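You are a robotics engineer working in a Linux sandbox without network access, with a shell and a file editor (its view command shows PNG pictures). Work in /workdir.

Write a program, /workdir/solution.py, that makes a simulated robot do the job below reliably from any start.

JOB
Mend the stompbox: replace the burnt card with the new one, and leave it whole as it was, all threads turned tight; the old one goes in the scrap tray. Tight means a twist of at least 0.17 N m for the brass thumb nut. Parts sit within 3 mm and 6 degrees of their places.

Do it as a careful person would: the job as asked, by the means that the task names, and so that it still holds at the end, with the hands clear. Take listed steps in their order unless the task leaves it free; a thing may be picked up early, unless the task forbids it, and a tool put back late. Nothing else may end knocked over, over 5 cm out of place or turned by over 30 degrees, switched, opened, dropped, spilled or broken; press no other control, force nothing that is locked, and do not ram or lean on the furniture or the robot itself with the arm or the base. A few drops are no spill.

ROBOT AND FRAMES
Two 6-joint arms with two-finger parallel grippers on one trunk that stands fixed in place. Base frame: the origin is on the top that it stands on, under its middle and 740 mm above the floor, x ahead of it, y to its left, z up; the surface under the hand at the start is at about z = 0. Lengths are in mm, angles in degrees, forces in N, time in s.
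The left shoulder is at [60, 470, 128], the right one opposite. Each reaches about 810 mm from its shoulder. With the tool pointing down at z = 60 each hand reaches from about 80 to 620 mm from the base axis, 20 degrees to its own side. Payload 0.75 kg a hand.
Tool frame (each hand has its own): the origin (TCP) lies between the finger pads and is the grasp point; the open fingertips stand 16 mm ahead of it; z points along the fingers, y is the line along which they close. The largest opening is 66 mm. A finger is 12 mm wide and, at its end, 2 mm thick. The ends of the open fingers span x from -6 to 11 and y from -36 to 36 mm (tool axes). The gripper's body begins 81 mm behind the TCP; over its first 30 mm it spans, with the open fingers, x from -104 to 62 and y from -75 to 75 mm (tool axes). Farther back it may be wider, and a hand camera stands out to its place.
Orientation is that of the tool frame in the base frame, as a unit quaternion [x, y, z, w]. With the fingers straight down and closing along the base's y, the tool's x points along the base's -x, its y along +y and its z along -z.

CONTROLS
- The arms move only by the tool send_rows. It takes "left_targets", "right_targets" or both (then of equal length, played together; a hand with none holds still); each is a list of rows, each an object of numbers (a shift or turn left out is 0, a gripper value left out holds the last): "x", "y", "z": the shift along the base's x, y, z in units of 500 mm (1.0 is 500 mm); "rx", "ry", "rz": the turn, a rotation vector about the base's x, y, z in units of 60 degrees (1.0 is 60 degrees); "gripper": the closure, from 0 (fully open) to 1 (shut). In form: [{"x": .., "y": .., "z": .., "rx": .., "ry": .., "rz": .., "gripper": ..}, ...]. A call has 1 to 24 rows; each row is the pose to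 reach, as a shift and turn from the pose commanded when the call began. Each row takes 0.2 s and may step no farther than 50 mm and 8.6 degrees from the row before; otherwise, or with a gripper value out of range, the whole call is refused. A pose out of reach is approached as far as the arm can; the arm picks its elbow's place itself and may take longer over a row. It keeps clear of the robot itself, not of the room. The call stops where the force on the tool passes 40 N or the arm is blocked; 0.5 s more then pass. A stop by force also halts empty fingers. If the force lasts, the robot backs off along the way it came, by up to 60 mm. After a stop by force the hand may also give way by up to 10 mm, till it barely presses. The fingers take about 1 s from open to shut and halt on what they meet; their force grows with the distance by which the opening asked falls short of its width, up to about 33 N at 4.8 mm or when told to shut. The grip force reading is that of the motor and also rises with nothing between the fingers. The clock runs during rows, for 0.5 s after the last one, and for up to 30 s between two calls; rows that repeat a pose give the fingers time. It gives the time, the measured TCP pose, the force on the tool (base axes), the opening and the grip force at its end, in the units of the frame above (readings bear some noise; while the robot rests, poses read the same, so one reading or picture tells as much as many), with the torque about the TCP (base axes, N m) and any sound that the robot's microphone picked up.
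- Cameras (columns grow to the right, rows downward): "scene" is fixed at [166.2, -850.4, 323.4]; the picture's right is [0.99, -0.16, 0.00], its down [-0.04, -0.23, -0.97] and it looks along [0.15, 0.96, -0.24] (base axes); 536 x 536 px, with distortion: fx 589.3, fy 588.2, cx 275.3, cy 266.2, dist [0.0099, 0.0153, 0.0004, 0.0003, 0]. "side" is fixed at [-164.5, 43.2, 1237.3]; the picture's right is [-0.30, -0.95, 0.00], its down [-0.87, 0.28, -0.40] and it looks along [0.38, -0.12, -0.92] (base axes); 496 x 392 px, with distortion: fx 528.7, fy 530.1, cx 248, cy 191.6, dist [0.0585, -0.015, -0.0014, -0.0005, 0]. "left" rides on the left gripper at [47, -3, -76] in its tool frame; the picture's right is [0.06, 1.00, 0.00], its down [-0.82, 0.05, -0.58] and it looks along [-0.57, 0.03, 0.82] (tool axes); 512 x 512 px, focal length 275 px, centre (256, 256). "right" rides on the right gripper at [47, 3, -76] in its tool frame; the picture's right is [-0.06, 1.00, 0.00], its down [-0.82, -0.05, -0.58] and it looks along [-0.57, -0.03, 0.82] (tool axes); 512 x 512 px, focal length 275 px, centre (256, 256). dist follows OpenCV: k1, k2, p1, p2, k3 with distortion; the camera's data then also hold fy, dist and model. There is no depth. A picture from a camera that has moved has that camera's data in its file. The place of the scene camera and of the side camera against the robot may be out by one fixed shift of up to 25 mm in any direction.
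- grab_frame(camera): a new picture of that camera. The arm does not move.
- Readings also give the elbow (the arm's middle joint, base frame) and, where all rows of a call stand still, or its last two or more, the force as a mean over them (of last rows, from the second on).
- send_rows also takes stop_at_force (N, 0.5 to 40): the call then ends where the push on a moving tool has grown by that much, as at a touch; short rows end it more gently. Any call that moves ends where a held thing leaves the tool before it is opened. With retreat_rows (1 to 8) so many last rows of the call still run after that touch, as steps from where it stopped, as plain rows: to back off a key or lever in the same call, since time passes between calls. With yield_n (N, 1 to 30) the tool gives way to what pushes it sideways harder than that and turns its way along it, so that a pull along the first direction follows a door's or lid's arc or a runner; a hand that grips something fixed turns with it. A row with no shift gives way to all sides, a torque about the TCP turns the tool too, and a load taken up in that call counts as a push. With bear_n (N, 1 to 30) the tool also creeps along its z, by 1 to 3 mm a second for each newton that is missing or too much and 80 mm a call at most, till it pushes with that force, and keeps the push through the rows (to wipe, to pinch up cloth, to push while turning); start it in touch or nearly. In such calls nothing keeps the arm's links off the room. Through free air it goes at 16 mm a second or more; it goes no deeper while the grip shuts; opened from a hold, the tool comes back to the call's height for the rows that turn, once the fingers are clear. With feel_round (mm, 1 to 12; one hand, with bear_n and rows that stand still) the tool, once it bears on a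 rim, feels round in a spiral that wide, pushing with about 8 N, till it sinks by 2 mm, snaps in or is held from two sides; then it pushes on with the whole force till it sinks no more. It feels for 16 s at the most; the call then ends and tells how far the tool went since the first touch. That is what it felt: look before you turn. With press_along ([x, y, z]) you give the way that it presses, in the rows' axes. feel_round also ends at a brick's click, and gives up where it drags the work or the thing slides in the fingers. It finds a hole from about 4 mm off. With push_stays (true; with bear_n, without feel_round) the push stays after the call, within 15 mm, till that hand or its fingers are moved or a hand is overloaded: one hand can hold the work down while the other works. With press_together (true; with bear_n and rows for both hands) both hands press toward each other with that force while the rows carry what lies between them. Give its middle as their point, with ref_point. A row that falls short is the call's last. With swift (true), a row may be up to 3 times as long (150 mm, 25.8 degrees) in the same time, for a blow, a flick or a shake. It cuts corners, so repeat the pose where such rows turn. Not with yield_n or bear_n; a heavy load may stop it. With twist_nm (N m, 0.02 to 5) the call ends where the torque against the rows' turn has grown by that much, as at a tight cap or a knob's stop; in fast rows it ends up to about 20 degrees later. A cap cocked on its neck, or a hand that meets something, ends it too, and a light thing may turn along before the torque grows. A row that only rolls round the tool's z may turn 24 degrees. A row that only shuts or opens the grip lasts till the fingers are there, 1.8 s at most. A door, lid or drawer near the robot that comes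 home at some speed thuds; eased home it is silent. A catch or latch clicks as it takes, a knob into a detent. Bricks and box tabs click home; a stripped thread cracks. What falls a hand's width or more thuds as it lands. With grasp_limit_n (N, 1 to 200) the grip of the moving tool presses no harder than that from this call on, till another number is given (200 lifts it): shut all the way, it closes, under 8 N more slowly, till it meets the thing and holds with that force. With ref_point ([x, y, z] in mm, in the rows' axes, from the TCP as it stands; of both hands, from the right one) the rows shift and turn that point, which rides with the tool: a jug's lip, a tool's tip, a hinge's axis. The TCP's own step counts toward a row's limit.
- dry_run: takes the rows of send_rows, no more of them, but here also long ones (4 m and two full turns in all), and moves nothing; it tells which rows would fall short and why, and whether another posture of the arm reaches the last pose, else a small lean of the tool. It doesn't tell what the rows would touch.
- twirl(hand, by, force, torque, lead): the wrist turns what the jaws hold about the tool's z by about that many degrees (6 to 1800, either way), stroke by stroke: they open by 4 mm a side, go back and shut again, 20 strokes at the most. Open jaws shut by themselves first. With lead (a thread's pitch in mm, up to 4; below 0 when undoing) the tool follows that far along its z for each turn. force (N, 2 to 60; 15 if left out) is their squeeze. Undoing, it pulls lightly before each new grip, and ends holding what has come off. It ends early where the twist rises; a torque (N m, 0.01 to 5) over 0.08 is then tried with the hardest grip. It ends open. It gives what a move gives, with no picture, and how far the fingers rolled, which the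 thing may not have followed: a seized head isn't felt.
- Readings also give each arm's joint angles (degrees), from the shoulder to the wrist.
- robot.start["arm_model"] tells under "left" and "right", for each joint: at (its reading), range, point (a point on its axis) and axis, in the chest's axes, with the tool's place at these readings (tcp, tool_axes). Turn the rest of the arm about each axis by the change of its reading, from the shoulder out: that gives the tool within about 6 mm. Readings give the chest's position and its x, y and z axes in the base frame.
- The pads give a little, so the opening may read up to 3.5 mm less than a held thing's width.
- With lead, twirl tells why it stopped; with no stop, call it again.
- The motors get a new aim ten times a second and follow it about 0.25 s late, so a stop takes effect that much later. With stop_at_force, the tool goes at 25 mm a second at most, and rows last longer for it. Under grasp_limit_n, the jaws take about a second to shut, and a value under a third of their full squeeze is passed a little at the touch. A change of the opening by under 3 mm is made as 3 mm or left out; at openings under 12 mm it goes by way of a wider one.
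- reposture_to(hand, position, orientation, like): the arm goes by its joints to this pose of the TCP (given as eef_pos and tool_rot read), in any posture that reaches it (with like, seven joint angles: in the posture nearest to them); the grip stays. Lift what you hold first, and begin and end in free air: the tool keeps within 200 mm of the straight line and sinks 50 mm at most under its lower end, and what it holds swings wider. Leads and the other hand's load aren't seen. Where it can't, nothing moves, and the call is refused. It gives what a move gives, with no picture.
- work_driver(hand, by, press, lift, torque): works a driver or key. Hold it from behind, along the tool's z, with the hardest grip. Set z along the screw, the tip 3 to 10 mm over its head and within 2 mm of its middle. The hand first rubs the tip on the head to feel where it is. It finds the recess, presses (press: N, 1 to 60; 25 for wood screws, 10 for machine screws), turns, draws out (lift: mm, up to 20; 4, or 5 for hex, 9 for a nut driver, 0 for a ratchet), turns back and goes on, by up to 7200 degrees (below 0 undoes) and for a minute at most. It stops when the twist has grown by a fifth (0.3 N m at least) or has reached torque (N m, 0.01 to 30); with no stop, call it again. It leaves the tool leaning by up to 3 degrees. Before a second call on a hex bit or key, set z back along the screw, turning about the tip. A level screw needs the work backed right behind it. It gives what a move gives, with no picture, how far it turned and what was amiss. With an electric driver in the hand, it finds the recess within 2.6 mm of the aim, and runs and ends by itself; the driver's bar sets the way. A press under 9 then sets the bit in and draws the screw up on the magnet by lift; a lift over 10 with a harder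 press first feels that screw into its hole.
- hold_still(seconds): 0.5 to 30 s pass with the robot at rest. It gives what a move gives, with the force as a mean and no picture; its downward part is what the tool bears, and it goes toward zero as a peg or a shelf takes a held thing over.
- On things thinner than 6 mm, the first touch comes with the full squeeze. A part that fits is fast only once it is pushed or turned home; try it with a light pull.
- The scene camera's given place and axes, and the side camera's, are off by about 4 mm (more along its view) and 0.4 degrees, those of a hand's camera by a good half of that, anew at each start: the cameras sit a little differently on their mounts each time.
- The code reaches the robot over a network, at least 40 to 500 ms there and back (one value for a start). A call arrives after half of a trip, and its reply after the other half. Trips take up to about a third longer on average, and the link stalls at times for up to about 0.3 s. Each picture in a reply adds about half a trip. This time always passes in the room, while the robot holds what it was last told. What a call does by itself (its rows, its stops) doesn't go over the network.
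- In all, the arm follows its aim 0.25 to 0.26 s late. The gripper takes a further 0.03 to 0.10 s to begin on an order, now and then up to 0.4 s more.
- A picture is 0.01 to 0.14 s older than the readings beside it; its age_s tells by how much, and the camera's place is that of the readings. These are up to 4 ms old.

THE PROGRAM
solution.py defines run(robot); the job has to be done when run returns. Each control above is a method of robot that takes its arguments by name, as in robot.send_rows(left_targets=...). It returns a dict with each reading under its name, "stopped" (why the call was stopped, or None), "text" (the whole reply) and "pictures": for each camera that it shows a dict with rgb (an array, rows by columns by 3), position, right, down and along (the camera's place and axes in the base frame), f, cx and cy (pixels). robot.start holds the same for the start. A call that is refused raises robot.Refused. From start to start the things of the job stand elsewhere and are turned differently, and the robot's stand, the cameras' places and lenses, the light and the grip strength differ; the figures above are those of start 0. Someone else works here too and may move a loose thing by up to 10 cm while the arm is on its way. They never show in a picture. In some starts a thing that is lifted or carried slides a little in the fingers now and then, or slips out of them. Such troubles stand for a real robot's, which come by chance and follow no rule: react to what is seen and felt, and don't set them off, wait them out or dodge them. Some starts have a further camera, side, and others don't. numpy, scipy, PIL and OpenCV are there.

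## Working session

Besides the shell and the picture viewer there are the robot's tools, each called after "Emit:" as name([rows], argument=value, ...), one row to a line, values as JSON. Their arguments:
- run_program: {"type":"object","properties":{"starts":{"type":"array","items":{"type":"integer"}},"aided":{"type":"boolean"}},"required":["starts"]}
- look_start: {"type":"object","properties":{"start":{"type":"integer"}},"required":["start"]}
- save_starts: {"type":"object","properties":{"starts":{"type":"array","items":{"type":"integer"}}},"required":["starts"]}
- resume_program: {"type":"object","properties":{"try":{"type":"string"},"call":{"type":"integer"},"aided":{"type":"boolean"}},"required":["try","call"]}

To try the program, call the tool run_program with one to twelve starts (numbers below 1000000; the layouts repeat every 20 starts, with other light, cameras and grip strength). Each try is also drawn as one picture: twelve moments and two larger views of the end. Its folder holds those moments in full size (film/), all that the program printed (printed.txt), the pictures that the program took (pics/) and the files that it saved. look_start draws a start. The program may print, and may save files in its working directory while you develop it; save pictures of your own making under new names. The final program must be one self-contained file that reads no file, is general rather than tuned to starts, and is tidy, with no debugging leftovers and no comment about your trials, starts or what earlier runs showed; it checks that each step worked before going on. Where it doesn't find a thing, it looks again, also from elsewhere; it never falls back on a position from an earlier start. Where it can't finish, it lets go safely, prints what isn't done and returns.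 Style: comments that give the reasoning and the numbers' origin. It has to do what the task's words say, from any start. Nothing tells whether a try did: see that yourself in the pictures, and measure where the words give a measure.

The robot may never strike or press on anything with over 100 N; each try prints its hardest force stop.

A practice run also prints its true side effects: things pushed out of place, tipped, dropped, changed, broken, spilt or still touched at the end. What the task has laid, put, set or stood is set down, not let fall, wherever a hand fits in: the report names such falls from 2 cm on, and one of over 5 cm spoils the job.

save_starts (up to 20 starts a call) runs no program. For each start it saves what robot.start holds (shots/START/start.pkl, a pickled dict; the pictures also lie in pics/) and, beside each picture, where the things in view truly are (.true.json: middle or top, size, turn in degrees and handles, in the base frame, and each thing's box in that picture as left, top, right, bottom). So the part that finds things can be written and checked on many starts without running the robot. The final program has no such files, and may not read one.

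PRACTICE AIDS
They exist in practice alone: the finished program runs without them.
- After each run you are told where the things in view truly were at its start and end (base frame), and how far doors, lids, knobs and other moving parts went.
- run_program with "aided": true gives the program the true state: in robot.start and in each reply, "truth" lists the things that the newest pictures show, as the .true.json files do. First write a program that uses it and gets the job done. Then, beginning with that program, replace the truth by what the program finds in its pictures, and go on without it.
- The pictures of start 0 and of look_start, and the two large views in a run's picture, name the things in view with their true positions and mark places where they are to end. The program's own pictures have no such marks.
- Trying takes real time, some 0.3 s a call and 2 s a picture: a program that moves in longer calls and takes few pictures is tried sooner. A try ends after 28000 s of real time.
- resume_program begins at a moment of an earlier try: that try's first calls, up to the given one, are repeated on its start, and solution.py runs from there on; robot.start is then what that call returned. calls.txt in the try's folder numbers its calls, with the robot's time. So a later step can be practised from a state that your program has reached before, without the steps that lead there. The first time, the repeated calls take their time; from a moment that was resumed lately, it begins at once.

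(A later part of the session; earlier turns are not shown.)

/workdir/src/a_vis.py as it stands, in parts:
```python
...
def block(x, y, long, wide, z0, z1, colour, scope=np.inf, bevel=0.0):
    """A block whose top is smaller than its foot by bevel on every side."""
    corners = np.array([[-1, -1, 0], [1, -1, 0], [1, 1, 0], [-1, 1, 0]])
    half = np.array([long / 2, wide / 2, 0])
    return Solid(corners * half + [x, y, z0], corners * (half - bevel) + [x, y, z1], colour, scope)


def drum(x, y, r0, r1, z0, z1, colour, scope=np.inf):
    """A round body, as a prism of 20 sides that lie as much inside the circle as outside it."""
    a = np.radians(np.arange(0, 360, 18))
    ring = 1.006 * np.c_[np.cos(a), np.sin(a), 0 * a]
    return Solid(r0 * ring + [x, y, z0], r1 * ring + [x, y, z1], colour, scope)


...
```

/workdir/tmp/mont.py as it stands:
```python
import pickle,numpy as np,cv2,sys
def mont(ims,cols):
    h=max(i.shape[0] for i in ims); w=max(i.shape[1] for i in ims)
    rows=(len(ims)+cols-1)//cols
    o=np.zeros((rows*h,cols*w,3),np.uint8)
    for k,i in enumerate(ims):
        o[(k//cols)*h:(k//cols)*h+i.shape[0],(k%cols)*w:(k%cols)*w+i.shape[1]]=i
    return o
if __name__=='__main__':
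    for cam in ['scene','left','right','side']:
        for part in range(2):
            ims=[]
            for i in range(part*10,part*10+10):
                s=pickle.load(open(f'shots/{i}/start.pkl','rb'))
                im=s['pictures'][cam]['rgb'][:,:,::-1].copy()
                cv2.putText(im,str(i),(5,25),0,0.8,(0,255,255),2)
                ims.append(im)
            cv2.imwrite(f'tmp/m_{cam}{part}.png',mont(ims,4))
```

```bash
cd /workdir; cat src/b_parts.py src/c_arm.py
```

```text
# ---------------------------------------------------------------- the parts (mm, measured in close pictures)

def fingers(opening):
    """The two fingertips in the tool's frame, and a rough bound on the rest of the fingers."""
    rings = np.array([[[-48, 9, -70], [34, 9, -70], [34, 66, -70], [-48, 66, -70]],
                      [[-15.7, 4.2, -24], [15.8, 4.2, -24], [15.8, 24.1, -24], [-15.7, 24.1, -24]],
                      [[-0.7, 0, 16], [9.1, 0, 16], [9.1, 2.2, 16], [-0.7, 2.2, 16]]]) + [0, opening / 2, 0]
    shape = []
    for side in (-1, 1):
        root, middle, tip = (rings * [1, side, 1])[:, ::side]
        shape += [Solid(root, middle, 'unknown'), Solid(middle, tip, 'black')]
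    return shape


# The box's frame lies on the table under its middle, with x along it and y from the footswitch to the cover.
BODY = [block(0, -30.07, 149.8, 65.6, 12, 24.4, 'orange'), block(0, -30.07, 149.8, 65.6, 24.4, 27.4, 'orange', bevel=3),
        block(0, 0, 150, 126, 5, 9, 'plate', 0), block(0, 11.05, 66.3, 3.2, 9, 9.05, 'pale', 1.5),
        drum(0, -39, 8, 5, 27, 42, 'unknown')]
SOCKET = []
for sign in (-1, 1):
    BODY += [drum(47.05 * sign, -30.05, 9, 8.4, 27.4, 40, 'black'), drum(56 * sign, 33, 3.3, 3.3, 9, 57, 'unknown'),
             block(47.05 * sign, -26.05, 1.5, 7.3, 40, 40.05, 'white', 2)]
    SOCKET += [block(0, 33 + 7.1 * sign, 57, 2.7, 14.8, 16, 'cream', 2), block(27.1 * sign, 33, 2.7, 11.5, 14.8, 16, 'cream', 2)]
# The gap between body and cover is too dark to show an edge.
GAP = [block(0, 5, 150, 8, 9, 11.5, 'unknown')]

# Each loose part's frame lies under its middle, with the axes that it has on the box.
COVER = [block(0, 0, 150, 51.8, 1, 37.8, 'orange')] + [drum(x, 0, 4.2, 4.2, 37.8, 38, 'unknown') for x in (-56, 56)]
COVER += [block(x, 0, 2.4, 33.8, 37.8, 38, 'black', 2) for x in range(-24, 25, 8)]
# The nut's knurled side mirrors what it stands on, so it shows against the bench but not against the cover.
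NUT = [drum(0, 0, 12.2, 12.2, 6, 15.2, 'tarnish', 3), drum(0, 0, 12.2, 11.8, 15.2, 16.5, 'brass'),
       drum(0, 0, 11.5, 11.5, 16.5, 16.55, 'brass', 0)]
NUT_ON_BOX = [drum(0, 0, 12.3, 12.3, 16.4, 16.5, 'brass'), drum(0, 0, 12, 12, 5, 16, 'unknown')]
BOTH_CARDS = [block(0, 2.1, 21.7, 17.7, 9.7, 25.2, 'unknown')]
BOTH_CARDS += [drum(-28.1, y, 3.4, 3.4, 9.7, 16.5, 'blue', 3) for y in (-1.9, 10.2)]
NEW_CARD = BOTH_CARDS + [block(0, 0, 70, 36, 8.1, 9.7, 'green'), block(0, -15.7, 66.4, 3.5, 9.7, 9.75, 'white', 2),
                         block(0, 2.1, 21.7, 17.7, 25.2, 25.3, 'pale', 2), block(0, 2.1, 9.1, 17.9, 25.3, 25.5, 'yellow', 3),
                         drum(28.1, 9.2, 3.5, 3.5, 9.7, 16.1, 'orange', 3)]
BURNT_CARD = BOTH_CARDS + [block(0, 0, 70, 36, 8.1, 9.7, 'burnt'), block(0, -15.7, 66.4, 3.5, 9.7, 9.75, 'singed', 2)]
BOARD = [block(0, -12, 129.8, 119.8, -9.7, -0.7, 'wood')]
# From above, the tray's rim and inner walls show as a dark band round a plain floor.
TRAY = [block(0, y, 140, 6, 4, 25, 'shade') for y in (-52, 52)] + [block(x, 0, 6, 110, 4, 25, 'shade') for x in (-67, 67)]
TRAY += [block(0, 0, 104, 74, 3, 4, 'plate')]

SEAT = pose((0, 33, 9))
NUT_SEATS = [pose((x, 33, 47)) for x in (-56, 56)]


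class Thing:
    """A part, and its pose as a hand last saw it.

    period is the turn after which it looks the same (0 if round), least the share of its outline that has to be found.
    """

    def __init__(self, name, shape, colours, period=360, least=0.62):
        self.name, self.colours, self.period, self.least = name, colours, period, least
        self.pose, self.shape = None, None
        self.reshape(shape)

    def reshape(self, shape):
        self.shape, self.spots = shape, {name: spots for name, spots in swatches(shape, self.colours).items() if len(spots)}
        corners = np.vstack([solid.starts for solid in shape])
        self.low, self.high = corners.min(axis=0), corners.max(axis=0)
        self.pivot = np.r_[(self.low + self.high)[:2] / 2, 0.3 * self.low[2] + 0.7 * self.high[2]]
        self.size = norm((self.high - self.low)[:2]) / 2

    def gaps(self, points):
        """How far these points lie outside the part's footprint."""
        local = apply(inv(self.pose), points)[..., :2]
        beyond = np.maximum(self.low[:2] - local, local - self.high[:2])
        return np.where(beyond.max(axis=-1) > 0, norm(np.maximum(beyond, 0), axis=-1), beyond.max(axis=-1))

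    def fit(self, view, T, reaches, slack=(8, 8, 8, 4, 4, 6), others=()):
        # A round top says little about its tilt and nothing about its turn.
        slack = slack if self.period else (*slack[:3], 0.7, 0.7, 0.01)
        return view.fit(self.shape, T, slack, reaches, self.pivot, others)

    def believes(self, fit):
        return fit.share >= self.least and fit.count >= 35 and fit.spread[:2].max() < 1.2

    def find(self, view, T, radius):
        """The fit of the part within radius of T, or None. The nearest and cheapest guesses come first."""
        step = max(1.5, self.size / 30)

        def refined(T):
            return [self.fit(view, near, (12, 8, 5, 3, 2))
                    for _, near in view.search(self.spots, T, 8 * step, 12 * bool(self.period), step)[:1]]

        fits = [self.fit(view, T, (6, 4, 2))]
        if fits[0].share < 0.85 or not self.believes(fits[0]):
            fits += refined(T)
        if not any(map(self.believes, fits)):
            wide = self.period / 2 if radius > 50 else 15 * bool(self.period)
            for _, place in view.search(self.spots, T, radius, wide, max(4.0, 3 * step)):
                fits += [fit for yaw in range(0, self.period or 1, 90) for fit in refined(place @ pose(yaw=yaw))]
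        return max(filter(self.believes, fits), key=lambda fit: fit.share * fit.count, default=None)


class Tray(Thing):
    """Its shiny rim shows no steady edge, so the search's score decides: 0.15 to 0.3 on it, under 0.1 elsewhere."""

    def find(self, view, T, radius):
        for _, place in view.search(self.spots, T, radius, 90, 5)[:1]:
            for score, near in view.search(self.spots, place, 8, 5, 2)[:1]:
                say('tray score %.2f' % score)  #D
                if score > 0.13:
                    return Fit(near)
        return None


# ---------------------------------------------------------------- moving an arm

# How stiff each joint is (N m/rad), from how far it gives under a known push.
STIFFNESS = np.array([43, 265, 227, 10, 117, 10])


class Arm:
    """One arm, in the poses that its motors read.

    Each joint rests anywhere within a dead band round its command. A move therefore leads each joint by half
    its band and ends with the command in the band's middle, where the joint stops creeping. The middle is
    learnt from where the joints come to rest.
    """

    def __init__(self, robot, side):
        self.robot, self.side = robot, side
        model = robot.start['arm_model'][side]
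        self.used = [j for j in range(7) if norm(model['axis'][j]) > 0.5]
        self.axes = np.array([np.array(model['axis'][j]) / norm(model['axis'][j]) for j in self.used])
        self.points = np.array(model['point'])[self.used] + robot.start['chest position']
        self.zero = np.array(model['at'])[self.used]
        self.home = self.pose_in(robot.start)
        self.note(robot.start)
        self.sense = np.sign(self.axes[5] @ self.home[:3, 2])
        self.shoulder, self.wrist = self.points[1], apply(inv(self.home), self.points[4])
        self.span = norm(self.points[2] - self.points[1]) + norm(self.points[4] - self.points[2])
        self.learnt, self.doubt = np.zeros(6), np.full(6, 0.15 ** 2)
        # Rows count from the last command, which the start doesn't tell; this call sets it.
        self.aim = self.forward(self.joints + self.band(self.joints)[0])[0]
        self.note(robot.reposture_to(hand=side, position=self.aim[:3, 3].tolist(), like=robot.start[side + '_joint angles'],
                                     orientation=Rotation.from_matrix(self.aim[:3, :3]).as_quat().tolist()))

    def pose_in(self, reply):
        return pose(reply[self.side + '_eef_pos'], turn=Rotation.from_quat(reply[self.side + '_tool_rot']).as_rotvec(degrees=True))

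    def note(self, reply):
        self.reply, self.read, self.width = reply, self.pose_in(reply), reply[self.side + '_grip_width']
        self.joints = self.solve(self.read, np.array(reply[self.side + '_joint angles'])[self.used])

    def forward(self, joints):
        """The tool's pose at these joint angles, and its change for a degree of each joint."""
        T, axes, points = np.eye(4), [], []
        turns = Rotation.from_rotvec(self.axes * (joints - self.zero)[:, None], degrees=True).as_matrix()
        for axis, point, turn in zip(self.axes, self.points, turns):
            axes.append(T[:3, :3] @ axis)
            points.append(apply(T, point))
            link = np.eye(4)
            link[:3, :3], link[:3, 3] = turn, point - turn @ point
            T = T @ link
        T = T @ self.home
        return T, np.c_[np.radians(np.cross(axes, T[:3, 3] - points)), axes].T

    def solve(self, T, joints):
        joints = joints.copy()
        for _ in range(40):
            now, J = self.forward(joints)
            step = np.linalg.solve(J.T @ J + 1e-3 * np.eye(6), J.T @ between(now, T))
            joints += step / max(1, np.abs(step).max() / 15)
            if np.abs(step).max() < 0.003:
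                break
        return joints

    def spare(self, T):
        """How much farther the arm could stretch its wrist at this pose."""
        return self.span - norm(apply(T, self.wrist) - self.shoulder)

    def roll_at(self, T):
        """About where the last joint stands at this pose, with the tool pointing down."""
        def against_arm(T):
            out = T[:2, 3] - self.shoulder[:2]
            return np.degrees(np.arctan2(out[1], out[0]) - np.arctan2(T[1, 1], T[0, 1]))
        return wrap(self.zero[5] + self.sense * (against_arm(T) - against_arm(self.home)))

    def band(self, joints):
        """Middle and half width of each joint's dead band; the shoulder's grow with the lever of the arm's weight."""
        lever = abs(np.degrees(self.forward(joints)[1][2, 1]))
        return (self.learnt + [0, -0.0028 * (lever - 50), -0.5, 0, 0, 0],
                np.array([0.17, 0.0016 * lever, 0.42, 0.13, 0.15, 0.22]))

    def give(self, joints, force):
        """How far each joint gives under an upward force on the tool."""
        return np.degrees(np.degrees(self.forward(joints)[1][2]) / 1000 * force / STIFFNESS)

    def send(self, aims, grips=(), **options):
        """Play these commanded poses, one a row, with openings by row number. Tells whether all of them ran."""
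        for first in range(0, len(aims), 24):
            rows = [dict(zip(('x', 'y', 'z', 'rx', 'ry', 'rz'), map(float, between(self.aim, T) / ([500] * 3 + [60] * 3))))
                    for T in aims[first:first + 24]]
            for k, opening in dict(grips).items():
                if first <= k < first + 24:
                    rows[k - first]['gripper'] = float(np.clip(1 - opening / 66.0, 0, 1))
            reply = self.robot.send_rows(**{self.side + '_targets': rows}, **options)
            self.note(reply)
            self.aim = aims[first:first + 24][-1]
            if reply['stopped'] or any('out of reach' in key for key in reply):
                say('SHORT', reply['text'][:300], {k: v for k, v in reply.items() if 'reach' in k})  #D
                self.aim = self.read.copy()
                return False
        return True

    def spaced(self, aims):
        """These poses, with more between wherever a row would pass the 50 mm or 8.6 degrees allowed."""
        out = [self.aim]
        for T in aims:
            last, change = out[-1], between(out[-1], T)
            count = int(max(norm(change[:3]) / 48, norm(change[3:]) / 8)) + 1
            out += [moved_by(last, change * k / count) for k in range(1, count + 1)]
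        return out[1:]

    def move(self, goal, step=30.0, opening=None, learn=True):
        """Go straight to the goal, step mm a row at most; the wrist rolls the way that its stops allow."""
        start, end = self.joints, self.solve(goal, self.joints)
        roll = np.r_[np.zeros(5), wrap(end[5]) - start[5]]
        change = between(self.read, self.forward(np.r_[end[:5], start[5]])[0])
        count = int(np.ceil(max(norm(change[:3]) / step, (norm(change[3:]) + abs(roll[5])) / 7.0, 1)))
        joints, lead, aims = start, np.zeros(6), []
        for k in range(1, count + 1):
            before = joints
            joints = self.solve(moved_by(self.read, change * k / count), np.r_[joints[:5], start[5]]) + roll * k / count
            middle, half = self.band(joints)
            lead = np.clip(lead + (joints - before) / 0.12, -1, 1)
            aims.append(self.forward(joints + middle + lead * half)[0])
        aims += [aims[-1]] * 2 + [self.forward(joints + middle)[0]]
        done = self.send(self.spaced(aims), {} if opening is None else {0: opening})
        JL.append((ROBOT[0].k - 1, self.side, start, joints, self.joints, lead, self.learnt.copy(), half, between(goal, self.read), learn))  #D
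        self.doubt += 0.02 ** 2 + (0.002 * norm(joints - start)) ** 2
        if done and learn:
            gain = (np.abs(lead) == 1) * self.doubt / (self.doubt + 0.15 ** 2)
            self.learnt += gain * np.clip(joints - self.joints, -1, 1)
            self.doubt *= 1 - gain
        return done

    def bear(self, goals, force):
        """Go through these poses with the joints wound up for a downward push of so many newtons.

        Just aiming lower would also push sideways, as the joints differ in stiffness.
        """
        aims, joints = [], self.joints
        for goal in goals:
            joints = self.solve(goal, joints)
            aims.append(self.forward(joints + self.band(joints)[0] - self.give(joints, force))[0])
        change = between(self.aim, aims[0])
        return self.send(self.spaced([moved_by(self.aim, change * k / 3) for k in (1, 2)] + aims + aims[-1:]))

    def set_opening(self, opening):
        self.send([self.aim], {0: opening})

    def roll(self, by, opening=None, **options):
        """Turn about the tool's own axis, 22 degrees a row, after setting the opening."""
        count = int(np.ceil(abs(by) / 22)) or 1
        aims = [self.aim @ pose(yaw=by * k / count) for k in (*range(count + 1), count)]
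        return self.send(aims, {} if opening is None else {0: opening}, **options)
```

```bash
cd /workdir; cat src/d_hand.py
```

```text
# ---------------------------------------------------------------- a hand that sees

class Hand(Arm):
    """An arm with its camera. Poses here are the read ones, righted by the lean that level things show."""

    def __init__(self, robot, side):
        super().__init__(robot, side)
        self.outward = np.sign(self.shoulder[1])
        # The fingers show in every picture, which tells where the camera truly sits against them.
        view = View(robot.start['pictures'][side])
        self.given = inv(self.home) @ view.read
        fit = view.fit(fingers(self.width), inv(self.given), (3, 3, 3, 0.3, 0.3, 0.3), (20, 14, 8, 4, 2), self.given[:3, 3])
        self.mount = inv(fit.T) if fit.share > 0.5 else self.given
        say(side, 'mount', self.mount[:3, 3] - self.given[:3, 3], fit.share)  #D
        self.lean = np.zeros(3)
        self.part, self.grip, self.grip_width = None, np.eye(4), 0.0

    def swing(self, T):
        """The turn of the arm's plane; the lean comes from the joints, so it turns with that."""
        out = T[:2, 3] - self.shoulder[:2]
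        return pose(yaw=np.degrees(np.arctan2(out[1], out[0])))[:3, :3]

    def tool(self):
        return turned(self.read, self.swing(self.read) @ self.lean)

    def reading(self, T):
        return turned(T, -self.swing(T) @ self.lean)

    def reachable(self, T, margin=8.0):
        """The pose, tipped outward about the held part (or the TCP) as far as it takes to reach it."""
        about, axis = (T @ self.grip)[:3, 3], -self.swing(T)[:, 1]
        for _ in range(80):
            if self.spare(self.reading(T)) >= margin:
                break
            T = pose(about, turn=0.5 * axis) @ pose(-about) @ T
        return T

    def go(self, T, within=None, **options):
        """Move there, again if need be till the readings are within so many mm."""
        T = self.reachable(T)
        for _ in range(4):
            if not self.move(self.reading(T), **options):
                raise Stuck(f'the {self.side} arm was stopped on its way')
            self.check_grip()
            miss = between(self.tool(), T)
            if within is None or max(norm(miss[:2]), abs(miss[2]) / 2, norm(miss[3:]) / 1.5) < within:
                return
            options.pop('opening', None)

    def travel(self, T, opening=None):
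        """Go there by way of a height that clears everything: the nuts, at 64 mm, stand highest."""
        def lifted(T):
            lowest = T[2, 3] - 16 if self.part is None else (T @ self.grip)[2, 3]
            return raised(T, max(0, 82 - lowest))

        if norm(between(self.tool(), T)[[0, 1, 5]]) > 12:
            if between(self.tool(), lifted(self.tool()))[2] > 5:
                self.go(lifted(self.tool()))
            self.go(lifted(T), opening=opening)
        if abs(between(self.tool(), T)[2]) > 8 or opening is not None and abs(self.width - opening) > 3:
            self.go(T, opening=opening, step=20)

    def check_grip(self):
        if self.part is not None and self.width < self.grip_width - 5:
            part, self.part, self.grip = self.part, None, np.eye(4)
            raise Slipped(part.name)

    def look(self, behind=None):
        """A new picture. A held part is fitted anew, as it may have slid; behind is the thing that it hides."""
        picture = self.robot.grab_frame(camera=self.side)['pictures'][self.side]
        view = View(picture)
        self.read = view.read @ inv(self.given)
        self.joints = self.solve(self.read, self.joints)
        view.front = [(fingers(self.width), inv(self.mount))]
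        keep(self, picture)  #D
        if self.part is not None:
            others = [] if behind is None else [(behind.shape, inv(self.tool() @ self.mount) @ behind.pose)]
            T = inv(self.mount) @ self.grip
            fit = self.part.fit(view, T, (4, 3, 2), (1.5, 1.5, 1.5, 2, 2, 2), others)
            if fit.share < 0.75:
                tries = [self.part.fit(view, T @ pose((x, 0, z)), (12, 8, 5, 3, 2), (5, 5, 5, 6, 10, 6), others)
                         for x in (-4, 0, 4) for z in (-4, 0)]
                fit = max([fit, *tries], key=lambda other: other.share + 0.1 * (other is fit))
            drawn(self.part, fit, T, self.mount)  #D
            if fit.share > 0.45:
                self.grip = self.mount @ fit.T
            view.front.append((self.part.shape, inv(self.mount) @ self.grip))
        return view

    def sight(self, thing, radius=30, view=None, level=True):
        """Look for the thing within radius of where it was, and tell whether it is there."""
        view = view or self.look(thing)
        fit = thing.find(view, inv(self.tool() @ self.mount) @ thing.pose, radius)
        if fit is None:
            say('NOT FOUND', thing.name, radius)  #D
            return False
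        T = self.tool() @ self.mount @ fit.T
        if level:
            if norm(righting(T)) > 10 or abs(T[2, 3] - thing.pose[2, 3]) > 25:
                say('IMPLAUSIBLE', thing.name, T[:3, 3], righting(T))  #D
                return False
            if thing.period:
                self.lean += self.swing(self.read).T @ righting(T) / (1 + np.sum(fit.spread[3:5] ** 2))
            T = self.tool() @ self.mount @ fit.T @ pose(thing.pivot)
            T = turned(T, righting(T)) @ pose(-thing.pivot)
        drawn(thing, fit, inv(self.tool() @ self.mount) @ thing.pose, inv(fit.T), self)  #D
        thing.pose = T
        return True

    def offset(self, thing, goal):
        """How far the held part (or the tool) is from the goal, a pose in the thing's frame."""
        return between(goal, inv(thing.pose) @ self.tool() @ self.grip)

    def align(self, thing, goal, within):
        """Move and look in turn till the held part (or the tool) is within so many mm of the goal."""
        for _ in range(6):
            self.go(thing.pose @ goal @ inv(self.grip), within=0.7 * within, step=10)
            if not self.sight(thing):
                return False
            miss = between(self.tool() @ self.grip, self.reachable(thing.pose @ goal @ inv(self.grip)) @ self.grip)
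            say('   align', miss)  #D
            if max(norm(miss[:2]), abs(miss[2]) / 2, norm(miss[3:5]) / 2.5, abs(miss[5]) / 1.5) < within:
                break
        return norm(miss[:2]) < 3 * within

    def hold(self, part, width):
        """Shut on the part and tell whether it is there: the pads give, so the opening reads a little under its width."""
        self.set_opening(0)
        say('hold', part.name, self.width)  #D
        if not width - 4.5 < self.width < width + 2:
            return False
        self.part, self.grip, self.grip_width = part, inv(self.tool()) @ part.pose, self.width
        return True

    def release(self, opening):
        if self.part is not None:
            self.part.pose = self.tool() @ self.grip
        self.part, self.grip = None, np.eye(4)
        self.set_opening(opening)

    def lower(self, depth):
        """Sink by up to depth, and tell whether something was met: then the arm falls behind by what 2 N bend it."""
        goal = self.read.copy()
        bend = (self.forward(self.joints)[1] @ self.give(self.joints, 2.0))[2]
        step = np.clip(bend, 1.2, 2.0)
        for _ in range(int(np.ceil(depth / step))):
            goal = raised(goal, -step)
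            done = self.move(goal, learn=False)
            self.check_grip()
            say('   lower', between(goal, self.read)[:3], 'bend %.1f' % bend, self.reply.get('heard', ''))  #D
            if not done or self.read[2, 3] - goal[2, 3] > 1.2 + bend:
                return True
        return False
```

```bash
cd /workdir; cat src/e_job.py src/x_exp.py src/z_dev.py
```

```text
# ---------------------------------------------------------------- the job

# Where the pads' middle lies in the tool's frame, and where it takes each part (the cards by their transformer).
PADS = (4, 0, 9)
ON_CARD, ON_COVER = (0, 2.1, 20), (0, 0, 29)


class Job:
    def __init__(self, robot):
        self.hands = [Hand(robot, side) for side in ('left', 'right')]
        self.box = Thing('stompbox', BODY, dict(orange=70, brass=12, black=12, cream=8, burnt=12, table=45))
        self.cover = Thing('cover', COVER, dict(orange=70, black=12, table=45), period=180)
        self.nuts = [Thing('thumb nut', NUT, dict(brass=30, black=3, table=30), period=0) for _ in NUT_SEATS]
        self.burnt = Thing('burnt card', BURNT_CARD, dict(burnt=50, singed=10, blue=8, table=40), least=0.55)
        self.card = Thing('new card', NEW_CARD + BOARD, dict(green=35, wood=40, white=6, yellow=6, table=20))
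        self.board = Thing('spares board', BOARD, dict(wood=60, table=40))
        self.tray = Tray('scrap tray', TRAY, dict(shade=60, table=40), period=180)
        # What sits on the box, and where.
        self.fitted = {self.burnt: SEAT, self.cover: SEAT, **dict(zip(self.nuts, NUT_SEATS))}
        self.rebuild()

    def rebuild(self):
        """Give the box the shape that it has now."""
        shown = {part: T for part, T in self.fitted.items() if part not in (self.burnt, self.card) or self.cover not in self.fitted}
        inside = GAP if self.cover in shown else [] if self.burnt in shown or self.card in shown else SOCKET
        self.box.reshape(BODY + inside + [solid for part, T in shown.items() for solid in placed(part.shape, T)])

    # ------------------------------------------------------------ finding

    def use(self, hand):
        """Take the other hand out of the way."""
        for other in self.hands:
            rest = pose((200, 330 * other.outward, 200)) @ DOWN
            if other is not hand and norm(between(other.tool(), rest)[:3]) > 20:
                other.travel(rest, opening=66)
        return hand

    def nearest(self, T):
        return min(self.hands, key=lambda hand: norm(T[:2, 3] - hand.shoulder[:2]))

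    def survey(self, thing, hands, height=0.0):
        """Search the bench from three places with each hand; each picture spans some 250 by 600 mm."""
        for hand in hands:
            self.use(hand)
            for x, y in ((260, 150), (170, 200), (350, 180)):
                T = pose((x, y * hand.outward, 250)) @ DOWN
                if norm(between(hand.tool(), T)) > 15:
                    hand.travel(T)
                thing.pose = pose((x + 20, 120 * hand.outward, height))
                if hand.sight(thing, 230):
                    return
        raise Stuck(f'the {thing.name} is nowhere in sight')

    def approach(self, hand, thing, goal, opening=None, hover=30):
        """Bring the held part (or the tool) hover mm over the goal, a pose in the thing's frame.

        The thing may have been moved meanwhile: then look round from higher up, and follow it.
        """
        for _ in range(5):
            above = thing.pose @ raised(goal, hover) @ inv(hand.grip)
            hand.travel(above, opening)
            if hand.sight(thing, 45):
                if norm(hand.offset(thing, goal)[[0, 1, 5]]) < 15:
                    return
                continue
            hand.travel(pose((min(thing.pose[0, 3] - 10, 380), thing.pose[1, 3], 230)) @ DOWN)
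            if not hand.sight(thing, 150):
                self.survey(thing, [hand], thing.pose[2, 3])
        raise Stuck(f"the {thing.name} can't be made out from close by")

    def reach_for(self, hand, thing, goal, opening=None, hover=30, within=0.7):
        """Come down on the goal in two stages, looking at each."""
        for _ in range(3):
            self.approach(hand, thing, goal, opening, hover)
            if hand.align(thing, raised(goal, hover / 2), 1.5 * within) and hand.align(thing, goal, within):
                return
        raise Stuck(f"the hand can't be lined up with the {thing.name}")

    # ------------------------------------------------------------ planning

    def side_grip(self, hand, point, poses):
        """The tool's pose on a part that is gripped across, such that the hand reaches the part at all these poses.

        Tipping the tool about its closing line gains up to 100 mm of reach and leaves the part level.
        """
        def cost(option):
            pitch, tool = option
            wanted = [hand.reading(raised(T @ tool, up)) for T in poses for up in (0, 70)]
            return (abs(pitch) + 2 * max(0, 22 - min(map(hand.spare, wanted)))
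                    + max(0.02 * roll + 3 * max(0, roll - 155) for roll in (abs(hand.roll_at(T)) for T in wanted)))

        options = [(pitch, pose(point, turn=(0, pitch, 0)) @ pose(yaw=yaw) @ DOWN @ pose(np.negative(PADS)))
                   for pitch in range(-30, 31, 3) for yaw in (0, 180)]
        say('side grip', hand.side, min(options, key=cost)[0], cost(min(options, key=cost)))  #D
        return min(options, key=cost)[1]

    def nut_grip(self, hand, seat, height):
        """The tool's pose on a nut of the box, with the camera over the body, which shows the most edges."""
        options = [seat @ pose((0, 0, height), yaw) @ DOWN for yaw in (90, 60, 120)]
        return next(T for T in options if abs(hand.roll_at(self.box.pose @ T)) < 160)

    def obstacles(self, but):
        things = [self.box, self.board, self.tray, self.cover, self.burnt, *self.nuts]
        return [thing for thing in things if thing is not but and thing not in self.fitted and thing.pose is not None]

    def free_place(self, hand, part):
        """A place on the bench, near the box and on this hand's side, with room for the fingers all round."""
        x, y = np.meshgrid(np.linspace(part.low[0], part.high[0], 7), np.linspace(part.low[1], part.high[1], 3))
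        outline = np.c_[x.ravel(), y.ravel(), 0 * x.ravel()]
        x, y = np.meshgrid(np.arange(60, 400, 10), hand.outward * np.arange(0, 400, 10))
        places = np.c_[x.ravel(), y.ravel(), 0 * x.ravel()]
        choices = []
        for yaw in yaw_of(self.box.pose) + np.array((0, -45, 45, 90) if part.period else (0,)):
            points = places[:, None] + apply(pose(yaw=yaw), outline)
            # The leaflet stands beyond x = 420 and the leads lie beyond y = 440; the gripper's body needs 200 mm
            # from the mast, and the arm folds no closer than 200 mm to its shoulder.
            room = np.min([thing.gaps(points) for thing in self.obstacles(part)]
                          + [420 - points[..., 0], 440 - np.abs(points[..., 1])], axis=(0, 2))
            reach = norm(places[:, :2] - hand.shoulder[:2], axis=1)
            room = np.min([room, norm(places, axis=1) - 150, reach - 150, 530 - reach], axis=0)
            worth = np.minimum(room, 60) - 0.05 * norm(places - self.box.pose[:3, 3], axis=1) - 0.05 * abs(yaw - yaw_of(self.box.pose))
            choices.append((worth.max(), room[worth.argmax()], pose(places[worth.argmax()], yaw)))
        _, room, place = max(choices, key=lambda choice: choice[0])
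        say('free place', part.name, place[:2, 3], yaw_of(place), room)  #D
        return place

    # ------------------------------------------------------------ taking apart

    def take_from_box(self, hand, part, width):
        part.pose = self.box.pose @ self.fitted[part]
        if not hand.hold(part, width):
            raise Stuck(f"the {part.name} isn't between the fingers")
        del self.fitted[part]
        self.rebuild()

    def set_down(self, hand, place):
        """Stand the held part at the place. The readings' height is out by up to 10 mm, so feel for the top."""
        part = hand.part
        hand.travel(raised(place, 35) @ inv(hand.grip))
        hand.look()
        hand.go(raised(place, 13) @ inv(hand.grip), within=1.0, step=10)
        if not hand.lower(30):
            raise Stuck(f'the {part.name} met nothing to stand on')
        hand.move(hand.read, learn=False)
        hand.release(min(hand.width + 14, 66))
        hand.go(raised(hand.tool(), 30), step=10)
        part.pose = turned(part.pose, righting(part.pose))
        if not hand.sight(part):
            print(f"The {part.name} wasn't seen standing where it was set down.")

    def undo_nut(self, nut):
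        seat = self.fitted[nut]
        hand = self.use(self.nearest(self.box.pose @ seat))
        self.reach_for(hand, self.box, self.nut_grip(hand, seat, 24.5), opening=36)
        # The thread is 6 turns long, and a stroke makes 300 of the wrist's 350 degrees.
        for stroke in range(8):
            hand.roll(150 - hand.sense * hand.joints[5], opening=36)
            hand.roll(-300, opening=0)
            rep(hand, 'stroke')  #D
        self.take_from_box(hand, nut, 25)
        hand.grip = inv(hand.tool()) @ raised(nut.pose, 6)
        hand.go(raised(hand.tool(), 20), step=5)
        place = self.free_place(hand, nut)
        self.set_down(hand, pose(place[:3, 3]) @ DOWN @ pose(yaw=yaw_of(hand.grip @ pose(turn=(0, 180, 0)))) @ DOWN)

    def lift_cover(self):
        hand = self.use(self.nearest(self.box.pose @ SEAT))
        place = self.free_place(hand, self.cover)
        tool = self.side_grip(hand, ON_COVER, [self.box.pose @ SEAT, place])
        self.reach_for(hand, self.box, SEAT @ tool, opening=66, hover=44)
        self.take_from_box(hand, self.cover, 52)
        hand.go(raised(hand.tool(), 15), step=5)
        hand.sight(self.box)
        hand.go(self.box.pose @ raised(SEAT, 60) @ inv(hand.grip), step=8)
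        self.set_down(hand, place)

    def scrap_card(self):
        hand = self.use(self.nearest(self.tray.pose))
        tool = self.side_grip(hand, ON_CARD, [self.box.pose @ SEAT])
        self.reach_for(hand, self.box, SEAT @ tool, opening=32, hover=44)
        self.take_from_box(hand, self.burnt, 17.7)
        # A straight pull would lift the box; rocking the card about its connector frees it at about 20 degrees.
        start, hinge = hand.tool(), self.box.pose @ pose((0, 33, 12))
        for angle in range(4, 33, 4):
            hand.bear([hand.reading(hinge @ pose(turn=(-angle, 0, 0)) @ inv(hinge) @ start)], -5)
            rep(hand, 'pry %d' % angle)  #D
            if 'heard' in hand.reply:
                break
        hand.go(raised(start, 15), step=5)
        hand.go(raised(start, 45), step=10)
        hand.sight(self.box)
        goals = [pose((0, 0, 4), yaw) for yaw in (0, 180)]
        goal = min(goals, key=lambda T: abs(hand.roll_at(self.tray.pose @ T @ inv(hand.grip))))
        self.approach(hand, self.tray, goal, hover=110)
        self.set_down(hand, self.tray.pose @ goal)

    def run(self):
        left, right = self.hands
        self.survey(self.box, [left, right])
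        self.survey(self.card, [left, right], 9)
        self.board.pose = self.card.pose
        self.survey(self.tray, [right, left])
        for nut in self.nuts:
            self.undo_nut(nut)
            mark('nut off')  #D
        self.lift_cover()
        mark('cover off')  #D
        self.scrap_card()
        mark('card scrapped')  #D
        experiment(self)  #D


def run(robot):
    Job(robot).run()


def experiment(job): pass


import pickle, os, time, traceback
np.set_printoptions(suppress=True,linewidth=220,precision=2)
LOG=[]; JL=[]; OUT=open('log.txt','w'); ROBOT=[None]
def say(*a): print(ROBOT[0].k-1,*a,file=OUT,flush=True)
def mark(t): say('=====',t,'t=%.0f'%ROBOT[0].t())
def keep(hand,picture):
    LOG.append(dict(tag='%d'%(ROBOT[0].k-1),hand=hand.side,pic=picture,w=hand.width,mount=hand.mount,tool=hand.tool(),fits=[],truth=ROBOT[0].calls[ROBOT[0].k-1][2].get('truth')))
def drawn(thing,fit,prior,frame,hand=None):
    LOG[-1]['fits'].append((thing.name,fit.T,fit.share,getattr(fit,'dbg',None),prior))
    if hand is None: say('  #%d held'%(len(LOG)-1),thing.name,'%.2f'%fit.share,fit.count,'moved',between(frame@prior,frame@fit.T),'at',(frame@fit.T)[:3,3],'sd',fit.spread)
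    else:
        W=hand.tool()@hand.mount@fit.T; d=between(np.eye(4),inv(prior)@fit.T)
        say('  #%d %s saw'%(len(LOG)-1,hand.side[0]),thing.name,'%.2f'%fit.share,fit.count,'at',W[:3,3],'%.1f'%yaw_of(W),'moved',d[[0,1,2,5]],'lean',hand.lean[:2],'spare %.0f'%hand.spare(hand.read))
def rep(H,tag,names=()):
    r=H.reply; s=H.side
    say(tag,r['stopped'] or '',H.read[:3,3],'f',r[s+'_ft_force'],'tq %.2f'%(np.array(r[s+'_torque'])@H.read[:3,2]),'w',H.width,r[s+'_finger_force'],'q6 %.1f'%H.joints[5],'lag %.2f'%(H.solve(H.aim,H.joints)-H.joints)[5],{k:v for k,v in r.items() if not k.startswith(('left_','right_','chest','left joints','right joints','stops so')) and k not in('t','text','stopped','truth','pictures')} or '',' '.join('%s %d,%d,%d/%d/%d'%(t['name'][:9],*t['centre'],t['yaw'],t['tilt']) for t in r.get('truth',[]) if t['name'] in names and 'centre' in t))
class Rec:
    def __init__(self,robot,replay=None,upto=0):
        self.robot=robot; self.Refused=robot.Refused
        self.calls=[('start',{},robot.start)]
        if replay: self.calls=pickle.load(open('/workdir/runs/%s/calls.pkl'%replay,'rb'))[:upto+1]
        self.start=self.calls[0][2]; self.k=1
    def t(self): return max(c[2].get('t',0) for c in self.calls[:self.k])
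    def __getattr__(self,name):
        def call(**kw):
            if self.k<len(self.calls):
                n,a,r=self.calls[self.k]; self.k+=1
                assert n==name,(self.k-1,n,name)
                return r
            r=getattr(self.robot,name)(**kw)
            self.calls.append((name,kw,r)); self.k+=1
            if 'heard' in r: say('HEARD',r['heard'])
            return r
        return call
_run=run
def run(robot):
    ROBOT[0]=Rec(robot,*REPLAY); t0=time.process_time()
    try: _run(ROBOT[0])
    except Exception: say(traceback.format_exc()); print(traceback.format_exc()[-600:])
    finally:
        mark('end cpu %.0f'%(time.process_time()-t0))
        pickle.dump(JL,open('jl.pkl','wb')); pickle.dump(LOG,open('log.pkl','wb')); pickle.dump(ROBOT[0].calls,open('calls.pkl','wb'))
```

```bash
cd /workdir; ls runs | tail -5; cut -c1-230 runs/021_start9/log.txt | tail -90; cat tmp/vf.py; cat tmp/replay.py
```

```text
017_start9
018_start9
019_start9
020_start9
021_start9
125   #16 l saw stompbox 0.95 651 at [234.12  25.17   4.24] -123.8 moved [ 0.71 -9.    3.32 -0.04] lean [4.   1.86] spare 69
128   #17 l saw stompbox 0.96 684 at [233.96  24.92   4.21] -123.4 moved [ 0.3   0.01 -0.03  0.36] lean [3.76 1.85] spare 84
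128    align [ 0.01  0.63  0.43 -0.03 -0.05  0.33]
133   #18 l saw stompbox 0.95 765 at [234.08  24.71   4.43] -123.2 moved [0.1  0.22 0.22 0.22] lean [3.74 1.83] spare 90
133    align [ 0.42  0.07  1.47 -0.11  0.01  0.12]
138   #19 l saw stompbox 0.95 744 at [233.9   24.53   4.24] -123.2 moved [ 0.25 -0.05 -0.19 -0.03] lean [3.77 1.83] spare 89
138    align [-0.17  1.55 -0.67  0.13  0.12 -0.03]
143   #20 l saw stompbox 0.95 755 at [234.06  24.79   4.24] -123.2 moved [-0.3  -0.    0.    0.02] lean [3.74 1.83] spare 89
143    align [ 0.63  0.74  0.89 -0.04 -0.08 -0.16]
148   #21 l saw stompbox 0.95 756 at [234.15  24.78   4.04] -123.2 moved [-0.04  0.08 -0.2  -0.02] lean [3.75 1.84] spare 89
148    align [ 0.09 -0.37 -0.06 -0.4   0.07 -0.09]
149 hold cover 51.5
151   #22 held cover 0.98 729 moved [-0.06 -0.27 -0.38 -0.11 -0.15 -0.11] at [ 3.87 -0.01 38.18] sd [0.09 0.05 0.14 0.29 0.13 0.07]
151   #22 l saw stompbox 0.81 76 at [234.12  24.83   4.  ] -123.4 moved [-0.03 -0.06 -0.05 -0.18] lean [3.87 1.72] spare 86
156   #23 held cover 1.00 803 moved [-0.14  0.03  0.11  0.03 -0.15  0.04] at [ 3.73  0.02 38.29] sd [0.06 0.04 0.08 0.28 0.09 0.06]
158    lower [ 0.  -1.1  0.5] bend 1.1 
159    lower [-0.7 -0.8  0.1] bend 1.1 
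160    lower [-0.5  0.4 -0.2] bend 1.1 
161    lower [-0.6 -0.4  0.2] bend 1.1 
162    lower [-0.4 -1.5  0.3] bend 1.1 
163    lower [ 0.4 -0.3  0. ] bend 1.1 
164    lower [-0.6  0.1 -0.1] bend 1.1 
165    lower [-0.6 -0.1 -0.2] bend 1.1 
166    lower [-0.3 -0.2  0.6] bend 1.1 
167    lower [-0.2 -1.3  1. ] bend 1.1 
168    lower [-0.1 -1.7  2.1] bend 1.1 
169    lower [ 0.3 -2.1  3.1] bend 1.1 
173   #24 l saw cover 1.00 622 at [ 69.3  207.27   3.03] -123.8 moved [ 0.49 -0.54  0.23 -0.29] lean [3.34 1.99] spare 308
173 ===== cover off t=334
175 side grip right 0 0.20128841415897683
178   #25 r saw stompbox 0.85 451 at [243.79  20.34   1.15] -124.0 moved [-1.52 10.29 -2.85 -0.54] lean [ 0.68 -2.74] spare 54
183   #26 r saw stompbox 0.82 380 at [243.73  20.15   1.53] -124.0 moved [ 0.24  0.09  0.37 -0.01] lean [ 0.61 -2.76] spare 59
183    align [ 0.58 -0.67  0.57  0.15  0.13  0.03]
188   #27 r saw stompbox 0.77 324 at [243.34  20.2    1.62] -123.9 moved [ 0.18 -0.36  0.1   0.09] lean [ 0.8  -2.74] spare 64
188    align [-0.27 -1.98  0.49 -0.34 -0.01  0.06]
193   #28 r saw stompbox 0.77 330 at [243.49  20.42   1.48] -123.9 moved [-0.28  0.05 -0.14 -0.04] lean [ 0.81 -2.68] spare 63
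193    align [-0.4  -0.73 -0.85  0.07 -0.02  0.01]
198   #29 r saw stompbox 0.75 310 at [243.43  20.05   1.76] -123.9 moved [ 0.32  0.16  0.28 -0.03] lean [ 0.82 -2.62] spare 64
198    align [-0.44 -0.8   0.35  0.13 -0.07 -0.02]
201   #30 r saw stompbox 0.78 334 at [243.53  20.22   1.53] -123.9 moved [-0.21 -0.02 -0.23  0.03] lean [ 0.83 -2.59] spare 64
201    align [-0.58 -1.09 -1.06 -0.06  0.01  0.02]
206   #31 r saw stompbox 0.78 330 at [243.4   20.2    1.54] -123.9 moved [ 0.08 -0.09  0.01 -0.01] lean [ 0.85 -2.65] spare 64
206    align [-0.32 -0.47 -0.47 -0.03 -0.04  0.01]
207 hold burnt card 16.7
208 pry 4  [276.7   3.6  39.6] f [5.9, 10.3, -0.6] tq -0.05 w 16.7 33.3 q6 7.4 lag -0.08  
209 pry 8  [277.5   3.1  39.3] f [4.9, 10.1, -1.6] tq -0.10 w 16.7 33.3 q6 4.8 lag -0.17  
210 pry 12  [278.7   3.1  39.2] f [4.5, 8.5, -3.1] tq -0.12 w 16.7 33.1 q6 1.7 lag 0.05  
211 pry 16  [279.3   2.5  38.3] f [6.3, 9.5, -2.9] tq -0.11 w 16.7 33.1 q6 -1.4 lag 0.28  
212 pry 20  [279.6   3.   39.4] f [4.1, 6.4, -5.8] tq -0.00 w 16.7 33.1 q6 -3.6 lag -0.48  
213 pry 24  [281.1   1.9  38.4] f [3.4, 4.6, -5.3] tq -0.01 w 16.9 33.0 q6 -6.8 lag -0.12  
214 HEARD pop
214 pry 28  [280.5   4.8  46.2] f [-2.1, -0.9, -1.1] tq 0.05 w 16.9 32.6 q6 -9.4 lag -0.49 {'heard': 'pop'} 
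217   #32 held burnt card 0.81 167 moved [ 0.79 -0.74  0.25  0.71  0.32 -0.19] at [ 5.79  1.75 29.6 ] sd [0.12 0.24 0.29 1.23 0.53 0.22]
217 NOT FOUND stompbox 30
220   #33 held burnt card 0.70 147 moved [ 0.01  0.01  0.13 -0.05  0.01  0.03] at [ 5.8   1.76 29.72] sd [0.11 0.23 0.26 1.17 0.48 0.23]
220 tray score 0.11
220 NOT FOUND scrap tray 45
222   #34 held burnt card 0.88 176 moved [ 0.01  0.02  0.05  0.02 -0.01  0.  ] at [ 5.81  1.78 29.77] sd [0.13 0.22 0.27 1.13 0.5  0.22]
222 tray score 0.09
222 NOT FOUND scrap tray 150
224   #35 held burnt card 0.93 197 moved [ 0.03 -0.   -0.07  0.03  0.13 -0.  ] at [ 5.84  1.77 29.7 ] sd [0.11 0.22 0.23 1.1  0.44 0.2 ]
224 tray score 0.08
224 NOT FOUND scrap tray 230
226   #36 held burnt card 0.91 193 moved [ 0.02  0.01 -0.04 -0.11 -0.02  0.04] at [ 5.86  1.78 29.66] sd [0.11 0.23 0.24 1.13 0.45 0.2 ]
226 tray score 0.09
226 NOT FOUND scrap tray 230
228   #37 held burnt card 0.91 193 moved [ 0.02  0.01  0.06  0.04  0.04 -0.  ] at [ 5.89  1.79 29.72] sd [0.11 0.22 0.22 1.09 0.43 0.19]
228 tray score 0.11
228 NOT FOUND scrap tray 230
228 Traceback (most recent call last):
  File "solution.py", line 1016, in run
    try: _run(ROBOT[0])
         ~~~~^^^^^^^^^^
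  File "solution.py", line 973, in run
    Job(robot).run()
    ~~~~~~~~~~~~~~^^
  File "solution.py", line 967, in run
    self.scrap_card()
    ~~~~~~~~~~~~~~~^^
  File "solution.py", line 953, in scrap_card
    self.approach(hand, self.tray, goal, hover=110)
    ~~~~~~~~~~~~~^^^^^^^^^^^^^^^^^^^^^^^^^^^^^^^^^^
  File "solution.py", line 827, in approach
    self.survey(thing, [hand], thing.pose[2, 3])
    ~~~~~~~~~~~^^^^^^^^^^^^^^^^^^^^^^^^^^^^^^^^^
  File "solution.py", line 811, in survey
    raise Stuck(f'the {thing.name} is nowhere in sight')
<run_path>.Stuck: the scrap tray is nowhere in sight

228 ===== end cpu 15 t=417
import sys
from w import *
import glob
run=glob.glob('/workdir/runs/'+sys.argv[1]+'*')[0]
log=pickle.load(open(run+'/log.pkl','rb')); idx=eval(sys.argv[2]); cols=int(sys.argv[3]); sc=float(sys.argv[4]) if len(sys.argv)>4 else 1
crop=eval(sys.argv[5]) if len(sys.argv)>5 else None
ims=[]
for i in idx:
    e=log[i]; v=view(e); Fs=[]
    for name,T,share,dbg,prior in e['fits']:
        F=Fit(T)
        if dbg is not None and len(sys.argv)<7: F.dbg=dbg
        Fs.append(F)
    ims.append(draw(v,Fs,sc,crop,f"#{i%len(log)} c{e['tag']} "+' '.join('%.2f'%f[2] for f in e['fits'])))
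show(ims,cols)
"""Replays a run offline with the present solution.py (dev build), in tmp/rp."""
import sys,os,glob,pickle,subprocess
run=os.path.basename(glob.glob('/workdir/runs/'+sys.argv[1]+'*')[0])
src=''.join(open(f).read() for f in sorted(glob.glob('/workdir/src/[a-e]_*.py'))+['/workdir/src/x_exp.py','/workdir/src/z_dev.py'])
os.makedirs('/workdir/tmp/rp',exist_ok=True); os.chdir('/workdir/tmp/rp')
open('s.py','w').write(src)
g={'__name__':'s'}; exec(compile(src,'s.py','exec'),g); g['REPLAY']=(run,int(sys.argv[2]) if len(sys.argv)>2 else 10**6)
class R:
    Refused=Exception; start=None
g['run'](R())
```

```bash
cd /workdir; python - <<'E'
import re
p='src/b_parts.py'; s=open(p).read()
s=s.replace("""NUT = [drum(0, 0, 12.2, 12.2, 6, 15.2, 'tarnish', 3), drum(0, 0, 12.2, 11.8, 15.2, 16.5, 'brass'),
       drum(0, 0, 11.5, 11.5, 16.5, 16.55, 'brass', 0)]""","""NUT = [drum(0, 0, 12.2, 12.2, 4.4, 14.2, 'tarnish', 3), drum(0, 0, 12.2, 11.8, 14.2, 16.5, 'brass')]""")
s=s.replace("TRAY += [block(0, 0, 104, 74, 3, 4, 'plate')]\n","")
open(p,'w').write(s)
E
git log --oneline 2>/dev/null | head -3; cat tmp/w.py; cat tmp/t26.py; ls shots | head -30; grep -n "NUT" src/*.py
```

```text
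import sys,pickle,json,time
sys.path[:0]=['/workdir/tmp']
from mont import mont
for f in ('a_vis','b_parts'): exec(open(f'/workdir/src/{f}.py').read())
np.set_printoptions(suppress=True,linewidth=200,precision=2)
_init=View.__init__
def _i(self,p): _init(self,p); self.rgb=p['rgb']
View.__init__=_i
src=open('/workdir/tmp/u.py').read(); exec(src[src.index('def draw'):])
def view(e):
    v=View(e['pic']); v.front=[(fingers(e['w']),inv(e.get('mount',mount(e['hand']))))]; return v
from w import *
import glob
sp=swatches(TRAY,dict(shade=60,table=20,plate=30))
def sc(v,T,r):
    out=''
    for _,P in v.search(sp,T,r,90,5):
        s,P=v.search(sp,P,8,5,2)[0]; W=v.cam@P; out+='(%.2f %d %d %d)'%(s,W[0,3],W[1,3],wrap(yaw_of(W)+90,180)-90)
    return out
for k in range(20):
    s=pickle.load(open(f'../shots/{k}/start.pkl','rb')); o=''
    for h in ('right','left'):
        v=view(dict(pic=s['pictures'][h],w=66,hand=h)); v.cam=v.read
        o+=sc(v,inv(v.read)@pose((300,s[h+'_eef_pos'][1],0)),200)+' | '
    print(k,o)
log=pickle.load(open('/workdir/runs/021_start9/log.pkl','rb'))
for i in (2,33,34,35,36,37):
    e=log[i]; v=view(e); v.cam=e['tool']@e['mount']
    if e['fits'][0][0]=='burnt card': v.front.append((BURNT_CARD,e['fits'][0][1]))
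    print(i,sc(v,inv(v.cam)@pose((340,-200,0)),150))
0
1
10
11
12
13
14
15
16
17
18
19
2
3
4
5
6
7
8
9
src/b_parts.py:33:NUT = [drum(0, 0, 12.2, 12.2, 4.4, 14.2, 'tarnish', 3), drum(0, 0, 12.2, 11.8, 14.2, 16.5, 'brass')]
src/b_parts.py:34:NUT_ON_BOX = [drum(0, 0, 12.3, 12.3, 16.4, 16.5, 'brass'), drum(0, 0, 12, 12, 5, 16, 'unknown')]
src/b_parts.py:46:NUT_SEATS = [pose((x, 33, 47)) for x in (-56, 56)]
src/e_job.py:15:        self.nuts = [Thing('thumb nut', NUT, dict(brass=30, black=3, table=30), period=0) for _ in NUT_SEATS]
src/e_job.py:21:        self.fitted = {self.burnt: SEAT, self.cover: SEAT, **dict(zip(self.nuts, NUT_SEATS))}
```

```bash
cd /workdir/tmp; python vf.py 021 "[0,1,2,3,32,33,34,25]" 4 0.8 && echo ok
```

```text
ok
```

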